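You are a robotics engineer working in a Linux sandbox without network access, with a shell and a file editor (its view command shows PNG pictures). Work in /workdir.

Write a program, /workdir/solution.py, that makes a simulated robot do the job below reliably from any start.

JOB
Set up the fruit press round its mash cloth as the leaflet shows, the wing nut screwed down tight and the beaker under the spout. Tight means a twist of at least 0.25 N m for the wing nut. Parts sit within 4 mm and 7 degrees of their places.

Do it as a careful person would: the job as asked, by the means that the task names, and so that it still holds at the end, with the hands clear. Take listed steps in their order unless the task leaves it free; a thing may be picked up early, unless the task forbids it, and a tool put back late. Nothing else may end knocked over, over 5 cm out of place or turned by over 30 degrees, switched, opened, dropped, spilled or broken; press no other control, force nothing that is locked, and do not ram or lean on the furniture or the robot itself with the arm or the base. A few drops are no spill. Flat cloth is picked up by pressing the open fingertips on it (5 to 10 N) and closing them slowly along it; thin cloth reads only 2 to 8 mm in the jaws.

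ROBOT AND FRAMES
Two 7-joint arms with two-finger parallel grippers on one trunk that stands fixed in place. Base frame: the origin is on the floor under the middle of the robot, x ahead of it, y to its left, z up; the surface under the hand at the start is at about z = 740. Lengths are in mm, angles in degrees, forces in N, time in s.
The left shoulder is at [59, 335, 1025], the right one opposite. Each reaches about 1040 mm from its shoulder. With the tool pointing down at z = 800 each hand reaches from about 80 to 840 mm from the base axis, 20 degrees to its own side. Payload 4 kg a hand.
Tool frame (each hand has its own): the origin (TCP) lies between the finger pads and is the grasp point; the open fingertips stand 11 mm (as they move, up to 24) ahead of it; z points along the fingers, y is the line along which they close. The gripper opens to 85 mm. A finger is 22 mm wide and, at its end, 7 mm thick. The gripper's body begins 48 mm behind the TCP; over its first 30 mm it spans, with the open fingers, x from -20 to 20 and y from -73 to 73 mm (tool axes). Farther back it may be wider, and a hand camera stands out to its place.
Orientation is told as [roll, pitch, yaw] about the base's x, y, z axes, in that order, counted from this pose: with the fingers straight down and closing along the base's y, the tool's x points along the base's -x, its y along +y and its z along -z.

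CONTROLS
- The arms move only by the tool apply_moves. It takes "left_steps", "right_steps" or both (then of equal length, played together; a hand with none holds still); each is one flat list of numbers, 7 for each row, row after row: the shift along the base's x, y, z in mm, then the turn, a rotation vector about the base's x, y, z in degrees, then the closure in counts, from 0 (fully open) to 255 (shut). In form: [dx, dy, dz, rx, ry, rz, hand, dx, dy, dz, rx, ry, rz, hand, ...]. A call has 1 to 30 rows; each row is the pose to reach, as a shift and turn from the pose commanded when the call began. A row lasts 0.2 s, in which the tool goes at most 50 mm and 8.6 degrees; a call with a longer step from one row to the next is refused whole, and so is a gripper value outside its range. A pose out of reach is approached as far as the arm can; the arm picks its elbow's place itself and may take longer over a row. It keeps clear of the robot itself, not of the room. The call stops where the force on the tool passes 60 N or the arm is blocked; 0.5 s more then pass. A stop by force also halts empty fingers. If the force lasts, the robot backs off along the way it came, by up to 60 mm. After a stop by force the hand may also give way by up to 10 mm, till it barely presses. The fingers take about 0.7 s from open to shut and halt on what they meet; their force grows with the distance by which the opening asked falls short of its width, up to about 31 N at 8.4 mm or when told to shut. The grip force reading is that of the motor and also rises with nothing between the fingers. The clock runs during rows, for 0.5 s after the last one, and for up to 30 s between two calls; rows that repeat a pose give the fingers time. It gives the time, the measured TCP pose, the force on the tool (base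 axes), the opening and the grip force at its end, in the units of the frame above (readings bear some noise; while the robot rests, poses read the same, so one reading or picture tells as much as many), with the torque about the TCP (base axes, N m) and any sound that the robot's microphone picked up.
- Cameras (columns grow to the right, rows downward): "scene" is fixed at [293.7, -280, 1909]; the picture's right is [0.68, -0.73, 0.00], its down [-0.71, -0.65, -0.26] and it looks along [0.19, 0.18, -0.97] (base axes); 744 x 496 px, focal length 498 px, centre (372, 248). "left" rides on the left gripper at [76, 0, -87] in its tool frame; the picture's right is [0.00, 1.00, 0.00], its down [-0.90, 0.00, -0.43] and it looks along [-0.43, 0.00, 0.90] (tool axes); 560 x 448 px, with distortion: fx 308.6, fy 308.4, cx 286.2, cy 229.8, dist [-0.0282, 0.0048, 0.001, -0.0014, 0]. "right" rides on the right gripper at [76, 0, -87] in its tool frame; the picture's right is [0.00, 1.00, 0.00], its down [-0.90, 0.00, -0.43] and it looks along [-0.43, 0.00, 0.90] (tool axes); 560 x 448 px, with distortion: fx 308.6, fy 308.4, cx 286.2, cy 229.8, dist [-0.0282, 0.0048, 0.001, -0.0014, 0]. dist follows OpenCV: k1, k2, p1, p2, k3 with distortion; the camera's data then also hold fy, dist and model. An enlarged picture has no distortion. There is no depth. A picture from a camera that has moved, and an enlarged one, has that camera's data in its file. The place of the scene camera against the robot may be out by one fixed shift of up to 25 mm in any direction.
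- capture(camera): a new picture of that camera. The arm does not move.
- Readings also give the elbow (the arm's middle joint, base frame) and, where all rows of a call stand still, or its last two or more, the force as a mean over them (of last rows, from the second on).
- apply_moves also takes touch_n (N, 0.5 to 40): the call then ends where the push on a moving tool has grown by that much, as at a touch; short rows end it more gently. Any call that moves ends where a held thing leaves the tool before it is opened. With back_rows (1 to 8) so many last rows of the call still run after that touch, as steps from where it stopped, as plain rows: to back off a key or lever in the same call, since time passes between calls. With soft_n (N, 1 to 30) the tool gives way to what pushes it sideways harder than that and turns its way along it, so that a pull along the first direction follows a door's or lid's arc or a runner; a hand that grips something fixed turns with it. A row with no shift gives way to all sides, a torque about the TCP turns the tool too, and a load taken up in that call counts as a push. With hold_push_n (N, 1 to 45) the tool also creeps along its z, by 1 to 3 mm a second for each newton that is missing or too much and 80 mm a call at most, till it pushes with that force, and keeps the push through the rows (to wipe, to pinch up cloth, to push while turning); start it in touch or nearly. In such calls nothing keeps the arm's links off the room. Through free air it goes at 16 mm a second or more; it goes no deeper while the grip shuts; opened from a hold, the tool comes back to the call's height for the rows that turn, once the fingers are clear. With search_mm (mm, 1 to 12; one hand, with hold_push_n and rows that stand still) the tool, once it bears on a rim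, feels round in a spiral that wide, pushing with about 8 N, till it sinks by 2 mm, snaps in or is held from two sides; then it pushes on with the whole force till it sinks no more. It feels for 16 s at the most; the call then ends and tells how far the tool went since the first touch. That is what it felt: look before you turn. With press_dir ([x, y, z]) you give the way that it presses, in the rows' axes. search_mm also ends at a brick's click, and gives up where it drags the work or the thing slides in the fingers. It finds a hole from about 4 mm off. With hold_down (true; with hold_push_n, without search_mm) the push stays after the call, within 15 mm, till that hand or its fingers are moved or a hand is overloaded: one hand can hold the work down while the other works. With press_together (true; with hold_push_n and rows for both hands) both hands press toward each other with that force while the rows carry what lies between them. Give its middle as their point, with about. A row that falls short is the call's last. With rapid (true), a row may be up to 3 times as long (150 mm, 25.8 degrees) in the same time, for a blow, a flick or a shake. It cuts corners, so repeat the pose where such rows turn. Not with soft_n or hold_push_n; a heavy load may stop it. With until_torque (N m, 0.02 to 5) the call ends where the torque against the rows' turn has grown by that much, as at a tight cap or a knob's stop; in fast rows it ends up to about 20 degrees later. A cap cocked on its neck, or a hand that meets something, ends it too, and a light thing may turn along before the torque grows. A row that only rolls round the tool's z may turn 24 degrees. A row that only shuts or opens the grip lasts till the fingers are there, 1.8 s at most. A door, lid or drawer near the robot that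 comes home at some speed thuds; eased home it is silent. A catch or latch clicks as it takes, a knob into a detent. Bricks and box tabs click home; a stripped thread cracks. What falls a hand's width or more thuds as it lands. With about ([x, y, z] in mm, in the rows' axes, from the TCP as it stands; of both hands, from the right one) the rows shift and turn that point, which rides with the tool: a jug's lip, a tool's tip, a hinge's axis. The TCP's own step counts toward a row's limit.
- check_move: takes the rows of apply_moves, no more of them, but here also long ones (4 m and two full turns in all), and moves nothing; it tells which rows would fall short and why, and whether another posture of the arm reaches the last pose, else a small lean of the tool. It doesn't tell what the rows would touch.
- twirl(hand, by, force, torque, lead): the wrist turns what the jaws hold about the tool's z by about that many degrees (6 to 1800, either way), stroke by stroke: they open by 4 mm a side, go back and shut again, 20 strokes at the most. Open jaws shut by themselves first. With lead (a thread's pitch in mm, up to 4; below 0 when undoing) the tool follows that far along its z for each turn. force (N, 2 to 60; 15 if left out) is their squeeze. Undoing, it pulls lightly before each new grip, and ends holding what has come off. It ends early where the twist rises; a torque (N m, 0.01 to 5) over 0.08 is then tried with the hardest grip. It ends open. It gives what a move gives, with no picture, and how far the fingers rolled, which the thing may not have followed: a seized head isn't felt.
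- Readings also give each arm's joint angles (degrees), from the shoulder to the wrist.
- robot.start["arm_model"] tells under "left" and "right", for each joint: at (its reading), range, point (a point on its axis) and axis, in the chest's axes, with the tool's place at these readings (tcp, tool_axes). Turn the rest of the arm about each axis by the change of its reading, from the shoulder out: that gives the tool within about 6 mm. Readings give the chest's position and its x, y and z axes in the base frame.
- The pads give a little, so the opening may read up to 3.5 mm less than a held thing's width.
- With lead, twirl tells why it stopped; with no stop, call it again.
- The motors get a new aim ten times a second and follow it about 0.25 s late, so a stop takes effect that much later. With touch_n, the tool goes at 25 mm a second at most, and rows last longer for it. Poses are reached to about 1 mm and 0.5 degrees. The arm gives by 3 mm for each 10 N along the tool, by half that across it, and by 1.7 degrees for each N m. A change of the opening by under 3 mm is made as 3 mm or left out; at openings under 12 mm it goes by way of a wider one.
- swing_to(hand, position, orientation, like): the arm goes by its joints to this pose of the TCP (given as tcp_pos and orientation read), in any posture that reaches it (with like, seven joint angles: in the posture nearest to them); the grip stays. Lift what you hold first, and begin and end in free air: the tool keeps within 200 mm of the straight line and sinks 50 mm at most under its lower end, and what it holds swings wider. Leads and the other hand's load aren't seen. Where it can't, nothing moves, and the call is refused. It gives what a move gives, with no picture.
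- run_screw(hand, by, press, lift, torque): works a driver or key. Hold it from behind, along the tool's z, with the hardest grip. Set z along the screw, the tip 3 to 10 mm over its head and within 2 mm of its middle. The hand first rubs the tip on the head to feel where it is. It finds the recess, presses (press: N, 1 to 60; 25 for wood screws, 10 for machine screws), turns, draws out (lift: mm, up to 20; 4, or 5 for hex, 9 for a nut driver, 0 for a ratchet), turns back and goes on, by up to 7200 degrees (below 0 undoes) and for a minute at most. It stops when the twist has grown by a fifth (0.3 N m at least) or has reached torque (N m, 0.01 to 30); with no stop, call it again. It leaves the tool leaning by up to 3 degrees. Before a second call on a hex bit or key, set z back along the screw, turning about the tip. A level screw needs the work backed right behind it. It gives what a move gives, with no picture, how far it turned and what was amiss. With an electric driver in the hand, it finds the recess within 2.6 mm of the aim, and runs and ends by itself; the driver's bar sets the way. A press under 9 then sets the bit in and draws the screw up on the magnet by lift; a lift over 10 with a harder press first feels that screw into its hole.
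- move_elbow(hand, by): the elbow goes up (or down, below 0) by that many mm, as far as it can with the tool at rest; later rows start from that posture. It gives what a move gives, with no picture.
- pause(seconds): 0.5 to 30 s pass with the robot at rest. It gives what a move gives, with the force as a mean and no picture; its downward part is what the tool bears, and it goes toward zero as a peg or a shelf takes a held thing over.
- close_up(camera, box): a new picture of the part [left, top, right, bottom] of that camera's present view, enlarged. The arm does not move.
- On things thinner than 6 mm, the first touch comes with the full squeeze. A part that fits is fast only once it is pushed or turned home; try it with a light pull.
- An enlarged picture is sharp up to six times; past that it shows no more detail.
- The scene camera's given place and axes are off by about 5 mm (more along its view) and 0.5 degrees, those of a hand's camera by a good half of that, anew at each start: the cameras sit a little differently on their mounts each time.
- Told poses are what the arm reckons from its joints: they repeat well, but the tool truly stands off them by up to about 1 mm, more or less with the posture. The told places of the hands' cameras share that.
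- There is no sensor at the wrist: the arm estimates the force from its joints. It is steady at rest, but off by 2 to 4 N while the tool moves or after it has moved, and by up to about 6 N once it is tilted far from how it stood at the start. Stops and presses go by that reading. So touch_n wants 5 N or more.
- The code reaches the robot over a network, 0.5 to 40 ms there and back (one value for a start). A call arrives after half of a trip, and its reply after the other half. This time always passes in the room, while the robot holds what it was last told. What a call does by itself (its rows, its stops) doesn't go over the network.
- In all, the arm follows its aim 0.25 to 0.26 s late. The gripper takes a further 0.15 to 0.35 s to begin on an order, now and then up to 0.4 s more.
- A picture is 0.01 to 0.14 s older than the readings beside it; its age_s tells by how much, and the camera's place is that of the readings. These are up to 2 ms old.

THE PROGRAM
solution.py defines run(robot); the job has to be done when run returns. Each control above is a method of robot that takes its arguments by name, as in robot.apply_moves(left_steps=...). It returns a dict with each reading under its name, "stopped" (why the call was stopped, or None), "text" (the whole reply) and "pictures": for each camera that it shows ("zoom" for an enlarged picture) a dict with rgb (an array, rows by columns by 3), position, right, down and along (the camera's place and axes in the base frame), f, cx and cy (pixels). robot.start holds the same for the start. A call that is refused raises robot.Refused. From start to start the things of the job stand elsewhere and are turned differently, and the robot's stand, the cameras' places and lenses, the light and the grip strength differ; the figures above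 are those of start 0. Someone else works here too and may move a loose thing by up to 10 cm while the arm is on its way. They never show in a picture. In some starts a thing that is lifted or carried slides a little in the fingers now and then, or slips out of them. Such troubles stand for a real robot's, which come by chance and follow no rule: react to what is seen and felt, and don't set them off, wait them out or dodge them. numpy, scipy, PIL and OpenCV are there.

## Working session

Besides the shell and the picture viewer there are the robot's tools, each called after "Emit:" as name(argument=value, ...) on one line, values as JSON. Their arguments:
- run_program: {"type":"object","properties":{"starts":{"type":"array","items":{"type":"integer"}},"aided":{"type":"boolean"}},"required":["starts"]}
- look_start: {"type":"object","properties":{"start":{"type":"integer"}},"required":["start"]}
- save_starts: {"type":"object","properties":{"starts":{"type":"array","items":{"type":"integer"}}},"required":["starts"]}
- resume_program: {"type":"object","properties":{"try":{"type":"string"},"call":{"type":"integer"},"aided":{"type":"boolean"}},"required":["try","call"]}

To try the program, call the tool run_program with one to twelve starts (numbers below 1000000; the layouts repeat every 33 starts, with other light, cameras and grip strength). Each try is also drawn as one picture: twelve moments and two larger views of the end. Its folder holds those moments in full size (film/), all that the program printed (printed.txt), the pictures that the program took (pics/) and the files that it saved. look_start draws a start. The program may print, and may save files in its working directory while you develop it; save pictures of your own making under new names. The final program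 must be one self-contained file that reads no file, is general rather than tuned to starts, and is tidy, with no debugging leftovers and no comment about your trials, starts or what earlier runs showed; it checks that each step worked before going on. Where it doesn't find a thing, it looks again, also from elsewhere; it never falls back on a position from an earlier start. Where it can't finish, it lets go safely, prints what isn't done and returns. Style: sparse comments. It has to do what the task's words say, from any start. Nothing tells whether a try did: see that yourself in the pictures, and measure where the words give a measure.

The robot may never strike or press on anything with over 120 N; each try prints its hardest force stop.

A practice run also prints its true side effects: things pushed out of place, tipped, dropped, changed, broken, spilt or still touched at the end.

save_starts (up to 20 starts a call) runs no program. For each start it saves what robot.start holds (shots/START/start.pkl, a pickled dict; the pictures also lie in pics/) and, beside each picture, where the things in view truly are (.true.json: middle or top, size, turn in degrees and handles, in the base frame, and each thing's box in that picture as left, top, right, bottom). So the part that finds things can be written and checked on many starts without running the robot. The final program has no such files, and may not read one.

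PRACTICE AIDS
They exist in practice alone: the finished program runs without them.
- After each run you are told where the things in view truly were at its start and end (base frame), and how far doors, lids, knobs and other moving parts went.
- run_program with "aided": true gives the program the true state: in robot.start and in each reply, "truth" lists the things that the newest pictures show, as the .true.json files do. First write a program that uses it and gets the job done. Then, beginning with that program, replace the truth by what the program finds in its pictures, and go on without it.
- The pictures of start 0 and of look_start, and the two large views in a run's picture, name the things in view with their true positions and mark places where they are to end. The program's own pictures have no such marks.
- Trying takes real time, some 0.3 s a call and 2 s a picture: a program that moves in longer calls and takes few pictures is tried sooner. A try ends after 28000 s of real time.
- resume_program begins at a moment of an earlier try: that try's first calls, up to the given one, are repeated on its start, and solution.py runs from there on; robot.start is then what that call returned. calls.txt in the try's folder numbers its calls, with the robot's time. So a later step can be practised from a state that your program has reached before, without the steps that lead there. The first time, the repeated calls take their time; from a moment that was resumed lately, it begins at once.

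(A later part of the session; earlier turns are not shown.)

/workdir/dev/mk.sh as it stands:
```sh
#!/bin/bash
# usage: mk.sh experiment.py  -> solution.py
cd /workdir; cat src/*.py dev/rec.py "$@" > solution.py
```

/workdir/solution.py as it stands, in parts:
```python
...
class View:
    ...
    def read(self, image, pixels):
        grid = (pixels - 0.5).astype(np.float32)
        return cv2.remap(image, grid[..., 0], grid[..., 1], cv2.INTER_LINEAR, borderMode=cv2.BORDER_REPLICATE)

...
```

```bash
cd /workdir && cat src/70_handle.py
```

```text
# ---------------------------------------------------------------- taking parts and putting them down

NEARBY = np.array([3.0, 3.0, 0.3, 0.1, 0.1, 3.0])
GRIPPED = np.array([0.7, 0.6, 0.5, 0.8, 1.0, 0.8])
STILL = np.array([0.12, 0.12, 0.12, 0.2, 0.2, 0.2])
SAGGED = np.array([0.4, 0.4, 5.0, 0.8, 2.0, 0.8])
SLID = np.array([2.0, 1.0, 3.0, 2.0, 5.0, 2.0])


class Handler(Workplace):
    def pictures(self, arm, thing):
        """The hand's view, and an enlarged one as well if the thing is small."""
        views = [arm.look()]
        if thing.kind is STAPLE:
            pose = views[0].tool @ arm.hold if thing is arm.load else thing.pose
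            views.append(arm.look(apply(pose, (0, 0, -12)), 32))
        return views

    def confirm(self, arm, thing):
        """Fits a thing that is about to be taken to a fresh view; raises if it is not there."""
        views, screens = self.pictures(arm, thing), screens_of(self.things, thing)
        before = thing.pose
        fit = settle(views, thing, screens, NEARBY, 2.5)
        if fit < 0.5:
            found = Thing(thing.kind, before)
            sweep_table(views[:1], found, screens, 12, 12)
            fit, thing.pose = max((fit, thing.pose), (settle(views, found, screens, NEARBY, 2.5) - 0.08, found.pose),
                                  key=lambda option: option[0])
        colours, shown = self.colours_of(views, thing)
        note(f"confirm {thing.kind.name} {difference(before, thing.pose)} e{fit:.2f} c{colours:.2f} n{shown:.2f}")  # dev
        sketch(views, [thing], "confirm")  # dev
        if fit < 0.36 or shown > 0.3 and colours < (0.05 if thing.kind in (NUT, STAPLE) else 0.5):
            self.things.remove(thing)
            raise Setback(f"the {thing.kind.name} is not where it was")
        return views[0]

    def lift(self, arm, spot):
        """Lifts the load straight up, or back along the spot's way in if something stands over it."""
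        start, others = arm.aim, [thing for thing in self.things if thing is not arm.load]
        way = np.array([(0, 0, 25), (0, 0, LIFT)])
        balls = hand_balls(arm.gap, arm.load.shape, arm.hold)
        if spot.place and clearance(arm.side, [raised(start, z) for z in (25, 35, LIFT)], balls, others).min() < -1:
            way = spot.way_in[::-1]
        if any(arm.glide(shift(*offset) @ start, 5, touch=12) for offset in way[:-1]) \
                or arm.glide(shift(*way[-1]) @ start, 10):
            name = arm.load.kind.name
            if arm.holding:
                arm.glide(start, 5, touch=12)
                self.let_go(arm, 4)
            raise Setback(f"the {name} did not come up")
        arm.take_bearing()

    def take(self, move):
        arm, grip, thing = self.arms[move.side], move.grip, move.thing
        on_thing = inverse(thing.pose) @ move.source @ grip.pose
        opening = pick_opening(arm.side, thing.pose @ on_thing, grip.width, self.things)[1]
        arm.ask_gap(opening)
        self.travel(arm, raised(thing.pose @ on_thing, LIFT))
        view = self.confirm(arm, thing)
        aim = thing.pose @ on_thing @ inverse(view.tool) @ arm.pose
        met = arm.glide(raised(aim, 32), 8) or arm.glide(aim, 5, touch=8)
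        if not met:
            arm.set_gap(grip.width - 5 if thing.kind is BEAKER else 0)
        note(f"  gripped {met} gap {arm.gap} of {grip.width} force {arm.force} off {difference(aim, arm.pose)}")  # dev
        if met or abs(arm.gap - grip.width) > 3.4:
            thing.bad_grips.append(grip.pose)
            arm.set_gap(opening)
            arm.glide(raised(aim, LIFT), 8)
            raise Setback(f"the fingers did not get hold of the {thing.kind.name}")
        thing.pose, thing.place = thing.pose @ on_thing @ inverse(grip.pose), None
        arm.load, arm.grip, arm.hold = thing, grip, inverse(grip.pose)
        fit, arm.hold = self.fit_hold(arm, self.pictures(arm, thing), arm.hold, GRIPPED, 2.5)
        note(f"  grasp {difference(np.eye(4), arm.hold @ arm.grip.pose)} e{fit:.2f}")  # dev
        self.lift(arm, move.spot)
        self.check_hold(arm, self.pictures(arm, thing))

    def fit_hold(self, arm, views, hold, spread, reach):
        """How well the load fits the views when it may differ so much from this hold, and the hold found."""
        thing, tool = arm.load, views[0].tool
        hanging = tool @ shift(z=fingertip(arm.gap) - 6) @ turn(y=np.degrees(np.arctan2(-tool[2, 0], -tool[2, 2])))
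        thing.pose = tool @ hold
        motion, fit = refine(views, [thing], spread, screens_of(self.things, thing), hanging, reach)
        return fit, inverse(tool) @ motion @ thing.pose

    def check_hold(self, arm, views):
        """Measures anew how the load sits in the fingers, in which it may have slid down or swung."""
        thing, tool = arm.load, views[0].tool
        pads = tool @ shift(z=fingertip(arm.gap) - 6)
        down = unit(tool[2, 1] * tool[:3, 1] - UP)
        swung = [shift(*5 * down) @ nudge(pads, [0, 0, 0, 0, angle, 0]) @ tool @ arm.hold for angle in range(-25, 26, 5)]
        slid = sweep(views, thing.shape, swung, np.array([down, 0.4 * np.cross(down, tool[:3, 1])]), 10, 1.25,
                     screens_of(self.things, thing))
        guesses = (arm.hold, STILL, 0.6), (arm.hold, SAGGED, 3.0), (inverse(tool) @ slid, SLID, 2.0)
        options = [self.fit_hold(arm, views, *guess) for guess in guesses]
        fit, arm.hold = options[np.argmax([fit - doubt for (fit, _), doubt in zip(options, (0, 0.1, 0.2))])]
        thing.pose = tool @ arm.hold
        note(f"  hold {difference(np.eye(4), arm.hold @ arm.grip.pose)} e{'/'.join(f'{o[0]:.2f}' for o in options)} gap {arm.gap} f {arm.force}")  # dev
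        if fit < 0.2 or not arm.holding:
            raise Setback(f"the {thing.kind.name} is not in the fingers as it was")

    def between_lugs(self, views, goal):
        """A staple's goal, moved to the middle between the two holes as these views show them."""
        lugs = [Thing(LUG, self.base.pose @ turn(z=90 - 90 * np.sign((inverse(self.base.pose) @ goal)[1, 3]))
                      @ shift(*LUG_HOLE * [k, 1], TRAY_FLOOR + LUG_TOP)) for k in (1, -1)]
        before = np.array([lug.pose[:3, 3] for lug in lugs])
        for lug in lugs:
            settle(views, lug, screens_of(self.of_kind(STAPLE)), ON_TABLE * [0.2, 0.2, 1, 1, 1, 0.1], 1.5)
        after = np.array([lug.pose[:3, 3] for lug in lugs])
        note("  lugs", apply(inverse(self.base.pose), after).ravel())  # dev
        a, b = before[1] - before[0], after[1] - after[0]
        return moved(goal, np.r_[(after - before).mean(0), np.degrees(np.cross(unit(a), unit(b))) * 0.5 * UP])

    def sight(self, arm, spot, index):
        """The aim that would bring the load to this pose of the spot, as the hand's camera now sees the two."""
        views = self.pictures(arm, arm.load)
        self.check_hold(arm, views)
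        if spot.place:
            self.check_assembly(views)
        elif spot.support:
            settle(views, spot.support, screens_of(self.things, spot.support))
        goal = spot.poses[index]
        if spot.place and spot.place.kind is STAPLE:
            goal = self.between_lugs(views, goal)
        sketch(views, self.assembly + [arm.load], "sight")  # dev
        return goal @ inverse(arm.load.pose) @ arm.pose

    def line_up(self, arm, spot, index):
        """Brings the load over its seat; gives the aim at which it would sit there."""
        for attempt in range(3):
            arm.take_bearing()
            seat = self.sight(arm, spot, index)
            error = difference(arm.aim @ arm.hold, shift(*spot.way_in[-1]) @ seat @ arm.hold)
            note(f"  line up {error} lag {difference(arm.aim, arm.pose)}")  # dev
            if np.abs(error).max() > 12:
                raise Setback(f"the {arm.load.kind.name} has shifted in the fingers")
            if np.abs(error).max() < 1.5 or attempt == 2:
                return seat
            arm.glide(shift(*spot.way_in[-1]) @ seat, 3)

    def lower(self, arm, spot, seat):
        """Lowers the load till it bears; tells how far above the seat that was."""
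        top = arm.aim[2, 3] - seat[2, 3]
        heights = [top] + [z for z in (*range(46, 12, -4), 12, 10, 8, 6, 4, 2, 0.5, -1, -1) if z < top - 1]
        stopped = arm.feel([shift(*spot.at_height(z)) @ seat for z in heights], 8)
        note(f"  lowered: {(stopped or '')[:18]} left {arm.pose[2, 3] - seat[2, 3]:.1f} force {arm.force} lag {difference(arm.aim, arm.pose)}")  # dev
        if not arm.holding:
            raise Setback(f"the {arm.load.kind.name} slipped out")
        return arm.pose[2, 3] - seat[2, 3]

    def goal_cost(self, arm, spot):
        """The cost of putting the load down at this spot as it is held now, and the best pose's index."""
        others = [thing for thing in self.things if thing is not arm.load]
        best = best_goal(arm.side, arm.load.kind, Grip(inverse(arm.hold), arm.grip.width, 0), spot, others)
        if best[1] is None and np.abs(difference(np.eye(4), arm.hold @ arm.grip.pose)).max() < 4:
            return best_goal(arm.side, arm.load.kind, arm.grip, spot, others)
        return best

    def goal_index(self, arm, spot):
        index = self.goal_cost(arm, spot)[1]
        if index is None:
            raise Setback(f"the {arm.load.kind.name} cannot be put there as it is held")
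        return index

    def come_near(self, arm, entry):
        """Stops over this pose of the load, above the spindle if it can, to see that the press is still there."""
        lowest = apply(entry, arm.load.shape.corners)[:, 2].min()
        balls = hand_balls(arm.gap, arm.load.shape, arm.hold)
        others = [thing for thing in self.things if thing is not arm.load]
        for rise in np.arange(min(TABLE + SPINDLE_TOP + 10 - lowest, 130), 30, -20):
            stop = raised(entry, rise) @ inverse(arm.hold)
            if strain(arm.side, stop) < 0.95 and clearance(arm.side, [stop], balls, others)[0] > 10:
                self.travel(arm, stop)
                views = self.pictures(arm, arm.load)
                self.check_hold(arm, views)
                try:
                    return self.check_assembly(views)
                except Setback:
                    return self.check_assembly(self.base_views([arm]))

    def put(self, arm, spot):
        thing, index = arm.load, self.goal_index(arm, spot)
        if spot.place:
            planned = spot.poses[index] @ inverse(arm.hold)
            self.come_near(arm, shift(*spot.way_in[0]) @ spot.poses[index])
            if np.abs(difference(planned, spot.poses[index] @ inverse(arm.hold))).max() > 4:
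                index = self.goal_index(arm, spot)
        self.travel(arm, shift(*spot.way_in[0]) @ spot.poses[index] @ inverse(arm.hold))
        seat = self.sight(arm, spot, index)
        if np.abs(difference(arm.aim, shift(*spot.way_in[0]) @ seat)).max() > 6:
            raise Setback(f"the {thing.kind.name} has shifted in the fingers")
        try:
            self.seat(arm, spot, index, seat)
        except Setback:
            for offset in spot.way_in[::-1]:
                if arm.holding and offset[2] > arm.aim[2, 3] - seat[2, 3]:
                    arm.glide(shift(*offset) @ seat, 5, touch=12)
            raise
        thing.pose = spot.poses[index]
        if thing.kind is NUT:
            thing.pose = thing.pose @ turn(z=heading(arm.pose @ arm.hold) - heading(thing.pose))
        self.let_go(arm, spot.slack)

    def seat(self, arm, spot, index, seat):
        for offset in spot.way_in[1:]:
            if arm.glide(shift(*offset) @ seat, 5, touch=10):
                raise Setback(f"the {arm.load.kind.name} met something on its way in")
        allowance = np.inf if not spot.place else 2.5 if spot.place.kind is BLOCK else 5.0
        for miss in ((0, 0), (1, 0), (-1, 0), (0, 1), (0, -1)):
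            seat = self.line_up(arm, spot, index)
            mark("lower")  # dev
            if self.lower(arm, spot, nudge(self.base.pose, [*miss, 0, 0, 0, 0]) @ seat) < allowance:
                if not spot.place or spot.place.kind is not NUT or self.start_thread(arm):
                    return
            arm.glide(shift(*spot.way_in[-1]) @ seat, 5, touch=12)
        raise Misfit(f"the {arm.load.kind.name} does not go into its place")

    def start_thread(self, arm):
        """Presses the nut on while turning it a little; tells whether a light pull then finds it fast."""
        start = arm.pose
        axis = shift(*(start @ arm.hold)[:3, 3])
        arm.play([nudge(axis, [0, 0, -depth, 0, 0, -angle]) @ start
                  for depth, angle in ((2, 0), (4, 0), (4, 0), (4, 5), (4, 10), (4, 15), (4, 20))])
        pressed = arm.pose
        arm.glide(raised(arm.aim, pressed[2, 3] - arm.aim[2, 3] + 3.5), 3)
        fast = arm.pose[2, 3] - pressed[2, 3] < 1.8
        note(f"  thread: pressed {pressed[2, 3] - start[2, 3]:.1f} z {(pressed @ arm.hold)[2, 3] - TABLE:.1f} rose {arm.pose[2, 3] - pressed[2, 3]:.1f} force {arm.force}")  # dev
        arm.glide(raised(arm.aim, -3.5), 3)
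        return fast

    def let_go(self, arm, slack):
        arm.set_gap(arm.grip.width + 2 * slack)
        arm.load = None
        way = way_out(arm.side, arm.pose, arm.gap, self.things)[1]
        note(f"  let go: gap {arm.gap} force {arm.force} way {way}")  # dev
        start = arm.aim
        if arm.play([shift(*(share * way)) @ start for share in (0.04, 0.1, 0.18, 0.3, 0.45, 0.65, 0.85, 1, 1)]):
            raise Setback("the hand was caught on its way out")
        arm.take_bearing()

    def carry_out(self, move):
        """Takes a part and puts it down; a part that is still held after a setback is tried again."""
        arm = self.arms[move.side]
        self.focus = arm, move.thing.pose[:3, 3]
        self.take(move)
        for attempt in range(3):
            try:
                return self.put(arm, move.spot)
            except Setback as setback:
                if not arm.holding or attempt == 2 or isinstance(setback, Misfit):
                    move.thing.bad_grips.append(move.grip.pose)
                    raise
                note("SETBACK, trying again:", setback)  # dev

    def set_down(self, arm):
        """Puts the load back on the table, by touch alone if need be."""
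        thing = arm.load
        with contextlib.suppress(Setback):
            self.check_hold(arm, self.pictures(arm, thing))
            spots = joined(self.stands(thing)) + joined(self.beds(thing))
            for spot in [spot for spot in spots if self.goal_cost(arm, spot)[1] is not None][:1]:
                self.put(arm, spot)
        if arm.holding:
            for place in free_places(thing, self.things, 8):
                over = from_course(arm.side, np.r_[place, TABLE + 150, arm.course[3:]])[0]
                over[:2, 3] += place - apply(over @ arm.hold, thing.shape.middle)[:2]
                if strain(arm.side, np.array([over, raised(over, -130)]), True).max() < 1:
                    with contextlib.suppress(Setback):
                        self.travel(arm, over)
                        break
            arm.glide(raised(arm.aim, TABLE + 15 - arm.aim[2, 3]), 5, touch=8)
            self.focus = arm, arm.pose[:3, 3]
            thing.pose = arm.pose @ arm.hold
            self.let_go(arm, 8)
        self.back_off(arm)

    def back_off(self, arm):
        """Lifts the hand clear after a setback and takes note of a load that is gone."""
        self.rig.call("pause", seconds=1.0)
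        arm.aim = arm.pose
        if arm.load and not arm.holding:
            self.things.remove(arm.load)
            self.focus, arm.load = (arm, arm.pose[:3, 3]), None
        others = [thing for thing in self.things if thing is not arm.load]
        if clearance(arm.side, [arm.pose], hand_balls(arm.gap, arm.load and arm.load.shape, arm.hold), others)[0] < 4:
            way = 40 * UP if arm.load else way_out(arm.side, arm.pose, arm.gap, others)[1]
            arm.glide(shift(*way) @ arm.aim, 5, touch=15)
```

```bash
cd /workdir && cat src/75_nut.py src/80_job.py; cat dev/rec.py; cat dev/e9.py
```

```text
# ---------------------------------------------------------------- screwing the nut down

SPANNER_GAP = 48.0
LAST_ROLL = 105.0
TIGHT = 0.7  # N m, with room for the error of the reading
ON_SPINDLE = np.array([0.4, 0.4, 5.0, 0.3, 0.3, 8.0])


class Spanner:
    """The half-open fingers astride the nut's hub: rolled about the tool's axis, they push on both wings."""

    def __init__(self, side, axis, lean):
        self.side, self.lean = side, lean
        self.lift = 40 + 0.6 * lean
        self.level = tool_pose(axis + (NUT_SEAT + 12) * UP, bearing(side, axis) + 180, lean)
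        self.level = self.level @ shift(z=6 - fingertip(SPANNER_GAP))
        worst = strain(side, np.array([self.pose(0), self.pose(0, True)])).max()
        self.cost = (lean / 20) ** 2 + 2 * worst ** 2 + 10 * max(worst - 0.9, 0)

    def pose(self, roll, lifted=False):
        return raised(self.level @ turn(z=roll), self.lift * lifted)

    def rolls(self, start, end, step, lifted=False):
        return [self.pose(roll, lifted) for roll in np.linspace(start, end, int(abs(end - start) / step) + 2)]

    def meets_wings(self, nut):
        """The roll, early in the wrist's range, at which the fingers come to the wings."""
        return wrap(heading(self.level) - heading(nut.pose) + 57 + 10, 180) - 10


class Fitter(Handler):
    def locate_nut(self, arm, nut):
        """Fits the nut's turn and height on the spindle to a fresh view; tells the height."""
        views = [arm.look()]
        self.check_assembly(views, nut)
        screens, foot = screens_of(self.things, nut), self.base.pose
        poses = [foot @ shift(z=NUT_SEAT + z) @ turn(z=yaw) for z in (0, 4, 8, 12) for yaw in range(0, 180, 5)]
        nut.pose = sweep(views, nut.shape, poses, np.eye(3)[:2], 0, 1.5, screens)
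        fit = settle(views, nut, screens, ON_SPINDLE, 2.0)
        sketch(views, self.assembly + [nut], "nut")  # dev
        note(f"  nut at {(inverse(foot) @ nut.pose)[:3, 3]} yaw {heading(nut.pose):.0f} e{fit:.2f}")  # dev
        if fit < 0.3:
            raise Setback("the wing nut is not on the spindle")
        return nut.pose[2, 3] - TABLE

    def choose_spanner(self):
        return min((Spanner(side, self.base.pose[:3, 3], lean) for side in self.arms for lean in range(0, 29, 2)),
                   key=lambda spanner: spanner.cost + 0.2 * self.arms[spanner.side].parked)

    def stroke(self, arm, spanner, start, stride, twists):
        """One stroke from above the nut and back; tells whether the nut is tight, and the roll reached."""
        if arm.glide(spanner.pose(start), 5, touch=8):
            arm.glide(spanner.pose(start, True), 8)
            raise Setback("the fingers landed on the wing nut")
        roll, wary, twist = start, 0, 0.0
        while roll < LAST_ROLL - 3 and twist < TIGHT:
            goal = roll + 5 if wary else min(roll + stride, LAST_ROLL)
            rolls = spanner.rolls(roll, goal, 8 + stride / 18)
            stopped = arm.play(rolls[-1:]) if wary else arm.play(rolls, until_torque=0.5)
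            if stopped and "torque grew" not in stopped:
                raise Setback(f"the hand was stopped at the wing nut: {stopped}")
            roll = (roll + goal) / 2 + heading(inverse(spanner.pose((roll + goal) / 2)) @ arm.aim)
            twists.append(arm.reading("wrist_torque")[2])
            twist = twists[-1] - np.median(twists)
            wary = 6 if stopped or twist > 0.3 else max(wary - 1, 0)
            if wary:  # dev
                note(f"   roll {roll:.0f} {(stopped or '')[:18]} twist {twist:.2f} F {arm.force} gap {arm.gap} lag {difference(arm.aim, arm.pose)}")  # dev
        note(f"  stroke {start:.0f}..{roll:.0f} {np.array(twists[-9:])} {self.rig.readings['clock']}")  # dev
        tight = twist >= TIGHT
        back = spanner.rolls(roll, roll - (45 if tight else 25), 7)
        if arm.play(back + [raised(back[-1], spanner.lift * share) for share in (0.2, 0.6, 1, 1)]):
            raise Setback("the hand was caught at the wing nut")
        return tight, roll

    def screw_down(self, nut):
        """Turns the nut until it is tight, or no longer comes down; tells whether it is tight."""
        spanner = self.choose_spanner()
        arm = self.arms[spanner.side]
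        self.focus = arm, nut.pose[:3, 3]
        note(f"=== screw {arm.name} lean {spanner.lean} cost {spanner.cost:.2f}")  # dev
        arm.ask_gap(SPANNER_GAP)
        self.travel(arm, spanner.pose(spanner.meets_wings(nut) - 35, True))
        height, twists = self.locate_nut(arm, nut), [0.0]
        spanner = Spanner(arm.side, self.base.pose[:3, 3], spanner.lean)
        start = spanner.meets_wings(nut) - 35
        arm.glide(spanner.pose(start, True), 8)
        for count in range(24):
            near_seat = height - count % 4 < NUT_SEAT + 3.5
            tight, roll = self.stroke(arm, spanner, start, 24 if near_seat else 220, twists)
            if tight or count % 4 == 3:
                before, height = height, self.locate_nut(arm, nut)
                if tight or height > before - 1.5:
                    return tight and height < NUT_SEAT + 4
            start = roll - 215
            if arm.play(spanner.rolls(roll - 25, start, 22, True)):
                raise Setback("the hand was stopped over the wing nut")
        return False
# ---------------------------------------------------------------- the job

MOST_TRIES = 45
MOST_IN_A_ROW = 6
MOST_SECONDS = 8000


class Job(Fitter):
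    def __init__(self, robot):
        super().__init__(robot)
        self.tight = False

    def open_places(self, step):
        return [place for place in step if not any(thing.place is place for thing in self.things)]

    def choose(self, places):
        """The next move toward these places, such that the step's other place is also served well."""
        kind = places[0].kind
        parts = [thing for thing in self.of_kind(kind) if not thing.place]
        if not parts:
            raise Setback(f"no {places[0].name} is in sight")
        for thing in filter(self.on_press, parts):
            parts, places = [thing], [self.nearest_place(thing, places)]
        sides = {side: 0.2 * arm.parked for side, arm in self.arms.items()}
        for thing in parts:
            move = thing.toppled and kind is not STAPLE and self.stand_up(thing, sides)
            if move:
                return move
        spots = {place: place.spots(self.base) for place in places}
        moves = {(thing, place): choose_way(thing, spots[place], self.things, sides)
                 for thing in parts for place in places}
        costs = {pair: move.cost if move else 9.0 for pair, move in moves.items()}
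        pairs = min((list(zip(chosen, order)) for chosen in itertools.permutations(parts, min(len(parts), len(places)))
                     for order in itertools.permutations(places)), key=lambda pairs: sum(costs[pair] for pair in pairs))
        thing, place = min(pairs, key=costs.get)
        move = self.better_way(thing, spots[place], sides, moves[thing, place])
        if move is None:
            raise Setback(f"the {place.name} cannot be brought to its place")
        return move

    def stand_up(self, thing, sides):
        """The next move toward setting a toppled part upright, or None."""
        stands = joined(self.stands(thing))
        return (choose_way(thing, stands, self.things, sides)
                or choose_detour(thing, table_spots(thing, self.things, thing.pose, 3), stands, self.things, sides)
                or choose_detour(thing, self.beds(thing), stands, self.things, sides))

    def make_room(self, thing, spots, sides, bound):
        """The move of a placed part on to these spots, if this one can then have its place more easily."""
        for placed in self.of_kind(thing.kind):
            if placed.place:
                others = [other for other in self.things if other is not placed]
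                second = choose_way(thing, placed.place.spots(self.base), others, sides, bound)
                return second and choose_way(placed, spots, self.things, sides, bound + 1 - second.cost)
        return None

    def better_way(self, thing, spots, sides, move):
        """The move itself, or, if it is a hard one or there is none, the first of an easier way."""
        bound = move.cost - 1.5 if move else np.inf
        if bound < 2:
            return move
        if thing.kind is STAPLE and not thing.toppled:
            move = self.make_room(thing, spots, sides, bound) or move
        if thing.kind is not STAPLE or not any(alike(STAPLE, slot, thing.pose) for slot in self.slots()):
            move = choose_detour(thing, self.stands(thing), spots, self.things, sides, bound) or move
        if move is None and thing.kind is STAPLE:
            move = choose_detour(thing, self.beds(thing), spots, self.things, sides)
        return move or thing.toppled and self.stand_up(thing, sides) or None

    def nearest_place(self, thing, places):
        return min(places, key=lambda place: sum(misfit(place, inverse(self.base.pose) @ thing.pose)))

    def serve(self, places):
        """Moves one part and sees how it sits."""
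        move = self.choose(places)
        arm, thing, place = self.arms[move.side], move.thing, move.spot.place
        note(f"=== {place.name if place else 'detour ' + thing.kind.name} {arm.name} cost {move.cost:.1f} width {move.grip.width} lean {180 - tilt(move.source @ move.grip.pose):.0f} clock {self.rig.readings['clock']}")  # dev
        self.carry_out(move)
        if place:
            views = self.pictures(arm, thing)
            self.check_assembly(views)
            if not self.inspect(views, thing, place):
                raise Setback(f"the {place.name} does not seem to sit right")
            thing.place = place

    def review_press(self, arm):
        """Looks at the press from several sides and settles which of the latest parts are in their places."""
        views = self.base_views([arm]) or self.base_views([self.arms[-arm.side]])
        self.check_assembly(views)
        begun = [step for step in STEPS if len(self.open_places(step)) < len(step)]
        for thing in self.things:
            if begun and thing.place in begun[-1] and not self.inspect(views, thing, thing.place):
                thing.place = None
        for thing in self.things:
            places = [place for place in self.next_places() if place.kind is thing.kind]
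            if places and not thing.place and self.on_press(thing):
                place = self.nearest_place(thing, places)
                thing.place = place if self.inspect(views, thing, place) else None
        return views

    def next_places(self):
        return next(filter(None, map(self.open_places, STEPS)), [])

    def recover(self, thoroughly):
        """Empties the hands and brings the map up to date."""
        for arm in self.arms.values():
            if not arm.parked:
                self.back_off(arm)
            if arm.load:
                self.set_down(arm)
        arm, near = self.focus
        self.look_again(arm, near, self.review_press(arm), thoroughly)

    def advance(self):
        """Does the next thing that is due; tells whether there was any."""
        nuts = [thing for thing in self.of_kind(NUT) if thing.place]
        mark("step")  # dev
        if nuts and not self.tight:
            self.tight = self.screw_down(nuts[0])
            if not self.tight:
                if nuts[0].pose[2, 3] > TABLE + NUT_SEAT + 9.5:
                    nuts[0].place = None
                    self.serve(self.next_places())
                raise Setback("the wing nut has not come down tight")
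        elif self.next_places():
            self.serve(self.next_places())
        else:
            return False
        return True

    def work(self):
        self.focus = self.rig.arms[0], self.base.pose[:3, 3]
        in_a_row = 0
        for _ in range(MOST_TRIES):
            try:
                if in_a_row:
                    mark("recover")  # dev
                    self.recover(in_a_row > 1)
                if not self.advance():
                    return
                in_a_row = 0
            except Setback as setback:
                print(f"Setback: {setback}")
                note(f"SETBACK {setback}")  # dev
                in_a_row += 1
                if in_a_row == MOST_IN_A_ROW or self.rig.readings["clock"] > MOST_SECONDS:
                    return

    def finish(self):
        """Lets go of anything still held, takes the hands away and tells what is not done."""
        for arm in self.arms.values():
            try:
                if not arm.parked:
                    self.back_off(arm)
                if arm.load:
                    self.set_down(arm)
                self.park(arm)
            except Setback as setback:
                print(f"Setback: {setback}")
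        undone = [place.name for step in STEPS for place in self.open_places(step)]
        undone += [] if self.tight else ["tightening the wing nut"]
        print("Not done: " + ", ".join(undone) if undone else "The fruit press is set up.")


def run(robot):
    job = Job(robot)
    try:
        job.survey()
        job.work()
    except Setback as setback:
        print(f"Setback: {setback}")
    job.finish()
import pickle, time, traceback, os, base64, zlib, sys
class Recorder:
    def __init__(s, robot):
        s._r=robot; s.start=robot.start; s.Refused=robot.Refused; s.t0=time.time(); s.n=0; s.put(('start',{},robot.start,0))
    def __getattr__(s, name):
        def f(**kw):
            s.n+=1
            try: r=getattr(s._r,name)(**kw)
            except s.Refused as e:
                s.put((name,kw,('refused',str(e)),time.time()-s.t0)); raise
            s.put((name,kw,r,time.time()-s.t0)); return r
        return f
    def put(s,e):
        name,kw,r,t=e
        if isinstance(r,dict) and r.get('pictures'):
            r=dict(r); P=r['pictures']={k:dict(v) for k,v in r['pictures'].items()}
            for k,v in P.items():
                f=f'p_{s.n}_{k}.png'; cv2.imwrite(f,np.asarray(v['rgb'])); v['rgb']=f
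        with open('log.pkl','ab') as f: pickle.dump((name,kw,r,t),f)
KINDS={k.name:k for k in (BASE,LEAFLET,BASKET,HOLDER,BOARD,BLOCK,PLATE,BEAKER,NUT,STAPLE,UNSEEN)}
PLACES=[p for st in STEPS for p in st]
DEV={'job':None,'marks':{},'rec':None}
def state_of(job):
    T=job.things
    arms={a.name:dict(closure=a.closure,aim=a.aim,hold=a.hold,parked=a.parked,load=T.index(a.load) if a.load in T else None,
        grip=a.grip and (a.grip.pose,a.grip.width,a.grip.cost),camera=dict(a.camera.__dict__)) for a in job.rig.arms}
    return pickle.dumps(dict(things=[(t.kind.name,t.pose,PLACES.index(t.place) if t.place else None) for t in T],arms=arms,readings={k:v for k,v in job.rig.readings.items() if k!='pictures'}))
def restore(job,blob):
    st=pickle.loads(blob); job.things=[]
    for n,T,p in st['things']:
        t=Thing(KINDS[n],T); t.place=None if p is None else PLACES[p]; job.things.append(t)
    job.rig.readings=st['readings']
    for a in job.rig.arms:
        d=dict(st['arms'][a.name]); a.camera.__dict__.update(d.pop('camera')); l=d.pop('load'); g=d.pop('grip')
        a.__dict__.update(d); a.load=None if l is None else job.things[l]; a.grip=g and Grip(*g)
def _note(*a):
    with open('notes.txt','a') as f: print(f"[{DEV['rec'].n}]",*a,file=f)
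def _mark(name):
    if DEV['job'] is not None:
        DEV['marks'][DEV['rec'].n]=(name,state_of(DEV['job'])); _note('MARK',name); pickle.dump(DEV['marks'],open('marks.pkl','wb'))
def _sketch(views,things,name):
    for j,v in enumerate(views):
        s=1.5; im=cv2.resize(v.rgb,None,fx=s,fy=s,interpolation=cv2.INTER_CUBIC)
        for k,t in enumerate(things):
            idx=v.visible(t.shape,t.pose,screens_of(things,t))
            for q in v.project(apply(t.pose,t.shape.points[idx]))*s-0.5:
                cv2.circle(im,(int(q[0]*16),int(q[1]*16)),12,(255,255,0) if k==len(things)-1 else (0,255,255),-1,cv2.LINE_AA,4)
        cv2.imwrite(f"sk_{DEV['rec'].n:03d}_{name}{j}.jpg",im[...,::-1],[1,88])
def recorded(fn):
    def run(robot):
        global note,mark,sketch
        r=DEV['rec']=Recorder(robot); r.n=globals().get('FIRST_CALL',0); note,mark,sketch=_note,_mark,_sketch
        init=Workplace.__init__
        def spy(self,robot):
            if 'STATE' in globals(): robot.start=dict(pickle.loads(zlib.decompress(base64.b64decode(STATE)))['readings'])
            init(self,robot); DEV['job']=self
            if 'STATE' in globals(): restore(self,zlib.decompress(base64.b64decode(STATE)))
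        Workplace.__init__=spy
        try: fn(r)
        except Exception: traceback.print_exc(file=sys.stdout); _note(traceback.format_exc())
        finally:
    return run
MOST_TRIES=90; MOST_SECONDS=4500; MOST_IN_A_ROW=4
P_DROP,P_MOVE,P_PRESS=0.36,0.22,0.12
class Dropper(Job):
    fates={}
    def fate(self,places):
        key=(places[0].name,len(places))
        if key not in self.fates:
            rng=self.dice; u=rng.uniform(); w=0.5 if places[0].kind is BLOCK else 1.4 if len(STEPS[[p[0].name for p in STEPS].index(key[0])])==1 else 1
            self.fates[key]='drop' if u<w*P_DROP else 'move' if u<w*(P_DROP+P_MOVE) else 'press' if u<w*(P_DROP+P_MOVE+P_PRESS) else None
        return key
    def fake(self,group,lo=25,hi=100):
        for _ in range(200):
            a=self.dice.uniform(0,7); S=shift(*(self.dice.uniform(lo,hi)*np.array([np.cos(a),np.sin(a)])))
            if all(o.shape.distance(apply(inverse(o.pose)@S@t.pose,t.shape.points)).min()>8 for t in group for o in self.things if o not in group) and 380<(S@group[0].pose)[0,3]<770:
                for t in group: t.pose=S@t.pose
                note(f"TEST MOVE {group[0].kind.name} by {S[:2,3]} from {(inverse(S)@group[0].pose)[:2,3]}"); return
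    def choose(self,places):
        self.key=key=self.fate(places); f=self.fates[key]
        if f=='press': self.fates[key]=None; self.fake(self.assembly)
        move=super().choose(places)
        if f=='move':
            self.fates[key]=None; t=move.thing
            if not t.place: self.fake(self.of_kind(HOLDER)+[s for s in self.of_kind(STAPLE) if not s.place] if t.kind is STAPLE else [t])
            move=super().choose(places)
        return move
    def drop(self,arm):
        self.fates[self.key]=None
        arm.set_gap(min(arm.grip.width+(12 if arm.load.kind is BASKET else 7),OPEN)); arm.set_gap(0)
        note(f"TEST DROP {arm.load.kind.name} at {(arm.pose@arm.hold)[:3,3]}")
        raise Setback('test drop')
    def lift(self,arm,spot):
        if self.fates[self.key]=='drop' and self.dice.uniform()<0.35:
            arm.glide(raised(arm.aim,self.dice.uniform(20,45)),5); self.drop(arm)
        super().lift(arm,spot)
    def put(self,arm,spot):
        if self.fates[self.key]=='drop':
            index=self.goal_cost(arm,spot)[1]
            pose=shift(*spot.way_in[0])@spot.poses[index]@inverse(arm.hold)
            route=plan_route(arm.side,arm.course,to_course(arm.side,pose),hand_balls(arm.gap,arm.load.shape,arm.hold),[t for t in self.things if t is not arm.load],self.rng)
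            rows=arm.paced(route,32)
            way=np.cumsum([np.linalg.norm(difference(a,b)[:3]) for a,b in zip([arm.aim]+rows,rows)])
            off=[not self.on_press(Thing(arm.load.kind,r@arm.hold)) for r in rows]
            n=max(1,min(np.searchsorted(way,self.dice.uniform(5,200)),off.index(False)-2 if False in off else 99))
            arm.play(rows[:n]); self.drop(arm)
        return super().put(arm,spot)
def exp(robot):
    job=Dropper(robot); job.dice=np.random.default_rng(int(abs(job.rig.arms[0].pose[0,3]*1000))+SALT)
    if 'STATE' not in globals(): job.survey()
    job.work(); job.finish()
SALT=1
run=recorded(exp)
```

```bash
cd /workdir && cat dev/t_plan.py | head -50; ls dev; ls shots | head -50
```

```text
exec(open('/workdir/dev/base.py').read())
import types
class Fake:
    start={f'{s}_{k}':v for s in SIDES for k,v in (('tcp_pos',[400,0,1000]),('orientation',[0,0,0]))}
def leaf(k):
    return []
for k in map(int,sys.argv[1:]):
    job=Job(Fake()); job.things=[Thing(KK[n],T) for n,T in tposes(k)]; out=[]; t0=time.time()
    if not job.of_kind(HOLDER):
        a,b=job.of_kind(STAPLE); job.things.append(Thing(HOLDER,shift(*(a.pose[:2,3]+b.pose[:2,3])/2,TABLE)@turn(z=heading(a.pose))))
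    while job.next_places() and len(out)<25:
        P=job.next_places()
        try: m=job.choose(P)
        except Setback as e:
            out.append(f'{P[0].name[:5]}:NONE'); c=[t for t in job.of_kind(P[0].kind) if not t.place]
            if not c: c=[Thing(P[0].kind,np.eye(4))]; job.things+=c
            c[0].place=P[0]; c[0].pose=job.base.pose@P[0].pose; continue
        t=m.thing; j=best_goal(m.side,t.kind,m.grip,m.spot,[x for x in job.things if x is not t])[1]
        t.pose=m.spot.poses[j]; t.place=m.spot.place; T=t.pose@m.grip.pose
        out.append(f"{t.place.name[:3] if t.place else 'VIA'}:{'L' if m.side>0 else 'R'}{m.cost:.1f}/{180-tilt(T):.0f}"+(f'w{m.grip.width}' if m.grip.width in(6,80) else ''))
    sp=job.choose_spanner()
    print(k,' '.join(out),f'span {sp.lean} {sp.cost:.1f} {time.time()-t0:.0f}s',flush=True)
b2.pkl
b3.pkl
base.py
bundle.py
calls.py
core.py
e1.py
e2.py
e3.py
e4.py
e5.py
e6.py
e7.py
e8.py
e9.py
ed.py
lib0.py
mk.sh
models0.py
mont.py
rec.py
rect.py
res.py
rv.py
sk.py
t_cal.py
t_cal2.py
t_drops.py
t_find.py
t_hold.py
t_lying.py
t_mark.py
t_moved.py
t_plan.py
t_scores.py
t_stray.py
t_survey.py
t_where.py
truth.py
0
1
10
11
12
13
14
15
16
17
18
19
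2
3
4
5
6
7
8
9
```

```bash
cd /workdir && (timeout 550 python dev/t_plan.py 0 1 2 3 4 5 6 7 8 9 > /tmp/p1.txt 2>&1 & timeout 550 python dev/t_plan.py 10 11 12 13 14 15 16 17 18 19 > /tmp/p2.txt 2>&1; wait); cat /tmp/p1.txt /tmp/p2.txt; dev/mk.sh dev/e9.py; python -c "import ast;ast.parse(open('solution.py').read())"
```

```text
0 bas:R0.4/24 bas:L0.7/24 sta:R0.6/8 sta:R2.2/16 hal:R1.5/8 hal:L1.6/8 low:R0.8/4 low:R1.7/24 upp:L0.8/12 upp:R0.9/4 pre:R0.8/16 win:R0.6/16 bea:R0.7/24 span 12 0.4 21s
1 bas:L0.8/24 bas:L2.7/40 sta:R1.9/16 sta:R4.4/32w6 hal:R2.6/32 hal:R3.9/40 low:R1.1/16 low:L1.4/20 upp:R3.0/40 upp:R3.5/24 pre:R1.5/24 win:R1.0/24 bea:L0.7/24 span 24 1.8 25s
2 bas:L0.4/24 bas:R0.7/24 sta:R0.4/8 sta:R0.5/8 hal:R1.5/8 hal:L1.6/8 low:L0.8/4 low:L0.8/4 upp:R0.8/4 upp:L1.3/24 pre:R0.3/8 win:R0.2/8 bea:R1.7/24 span 0 0.0 20s
3 bas:L0.4/24 bas:L0.5/24 sta:R0.4/8 sta:L1.9/24 hal:R1.5/8 hal:L2.9/8 low:L0.9/12 low:L2.0/32 upp:R0.8/12 upp:L1.0/16 pre:R1.0/16 win:R1.9/16 bea:R0.8/32 span 16 0.7 16s
4 bas:L0.4/24 bas:L1.0/24 sta:R0.7/16 sta:L1.6/24 hal:L1.5/8 hal:L2.7/8 low:L0.8/4 low:L1.4/16 upp:R1.0/16 upp:L1.1/16 pre:R1.3/24 win:R1.4/32 bea:R0.7/24 span 8 0.2 18s
5 bas:L0.5/24 bas:L1.8/24 sta:R0.5/8 sta:R1.7/16 hal:L1.5/8 hal:R1.5/8 low:R0.8/4 low:R1.1/16 upp:R0.8/4 upp:L0.9/8 pre:R0.5/8 win:R0.6/16 bea:R0.7/24 span 10 0.3 15s
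6 bas:L0.4/24 bas:L0.8/24 sta:R0.4/8 sta:L1.0/16 hal:L1.5/8 hal:L1.7/8 low:L0.8/4 low:L0.8/4 upp:R0.8/4 upp:L0.9/8 pre:L0.3/8 win:R0.6/16 bea:R0.7/24 span 0 0.0 18s
7 bas:L0.7/24 bas:L0.7/24 sta:R0.7/16 sta:L1.7/24 hal:L1.5/8 hal:R2.7/32 low:L0.8/4 low:L1.9/24 upp:L0.8/4 upp:L0.9/8 pre:L1.2/24 win:L0.9/16 bea:R0.7/24 span 10 0.3 22s
8 bas:L0.4/24 bas:L0.4/24 sta:R0.4/8 sta:L1.0/16 hal:L1.5/8 hal:L3.0/8 low:L0.8/4 low:L1.3/16 upp:R1.0/8 upp:L1.3/28 pre:L0.9/16 win:R0.8/24 bea:R0.7/24 span 8 0.2 14s
9 bas:L0.4/24 bas:L0.9/24 sta:R0.7/16 sta:L2.7/24 sta:R0.8/8 hal:L1.8/8 hal:R1.9/16 low:L1.4/24 low:R3.5/40 upp:L0.9/12 upp:R1.6/16 pre:R1.3/24 win:R0.8/24 bea:R0.7/24 span 20 1.2 26s
10 bas:L0.4/24 bas:L0.9/24 sta:R0.4/8 sta:R0.5/8 hal:L1.6/8 hal:L2.6/8 low:L0.8/4 low:R0.8/4 upp:R0.8/4 upp:R1.0/12 pre:R0.3/8 win:R0.2/8 bea:R0.7/24 span 0 0.0 20s
11 bas:L0.4/24 bas:R4.1/56 sta:R0.4/8 sta:R0.8/8 hal:L1.5/8 hal:L2.0/8 low:R0.8/4 low:R0.8/4 upp:R0.8/4 upp:R0.8/12 pre:R0.3/8 win:R0.3/8 bea:R3.2/24 span 2 0.0 22s
12 bas:L0.4/24 bas:L0.4/24 sta:R0.4/8 sta:R0.8/16 hal:R1.5/8 hal:R1.5/8 low:R0.8/4 low:L0.9/12 upp:R1.5/4 upp:R1.8/4 pre:R0.3/8 win:R0.2/8 bea:R0.7/24 span 6 0.1 12s
13 bas:R0.4/24 bas:L0.4/24 sta:R0.4/8 sta:R1.9/16 hal:L2.1/16 hal:L2.2/8 low:R0.9/8 low:R1.5/24 upp:R1.6/12 upp:R1.8/4 pre:R0.8/16 win:R1.0/8 bea:R0.7/24 span 14 0.5 17s
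14 bas:L0.7/24 bas:L0.7/24 sta:R0.4/8 sta:L1.1/16 hal:L1.5/8 hal:L1.6/8 low:L0.8/4 low:L1.0/16 upp:R0.9/12 upp:L1.4/16 pre:L0.8/16 win:L2.1/32 bea:R0.7/24 span 6 0.1 19s
15 bas:R0.6/24 bas:L0.7/24 sta:R0.6/8 sta:L1.5/24 hal:L1.5/8 hal:R1.8/16 low:L0.8/4 low:R1.8/32 upp:L0.9/8 upp:R0.9/12 pre:R1.3/24 win:R0.8/24 bea:L0.7/24 span 10 0.3 16s
16 bas:L0.7/24 bas:L1.1/32 sta:R0.5/8 sta:R2.0/16 hal:R2.1/8 VIA:L0.7/0 hal:R1.5/8 low:R0.8/4 low:L1.8/32 upp:R0.9/8 upp:R1.0/4 pre:R0.4/8 win:R0.3/8 bea:R0.7/24 span 8 0.2 36s
17 bas:L0.6/24 bas:L0.9/24 sta:R0.4/8 sta:R3.1/24 hal:L1.5/8 hal:L3.0/8 low:R0.9/12 low:R2.0/32 upp:R1.5/28 upp:L1.7/24 pre:R1.1/16 win:R1.5/24 bea:L0.7/24 span 14 0.6 16s
18 bas:L0.4/24 bas:L0.5/24 sta:R0.4/8 sta:R1.2/16 hal:L1.5/8 hal:L1.8/16 low:R0.8/4 low:R1.3/16 upp:L0.8/4 upp:R0.8/4 pre:R0.5/8 win:R1.1/8 bea:R0.7/24 span 10 0.3 18s
19 bas:L0.6/24 bas:L0.7/24 sta:R0.4/8 sta:R0.7/16 hal:L1.5/8 hal:L1.5/8 low:L0.8/4 low:L0.8/4 upp:R0.8/4 upp:R2.3/4 pre:L0.3/8 win:R0.5/8 bea:R0.7/24 span 2 0.0 37s
```

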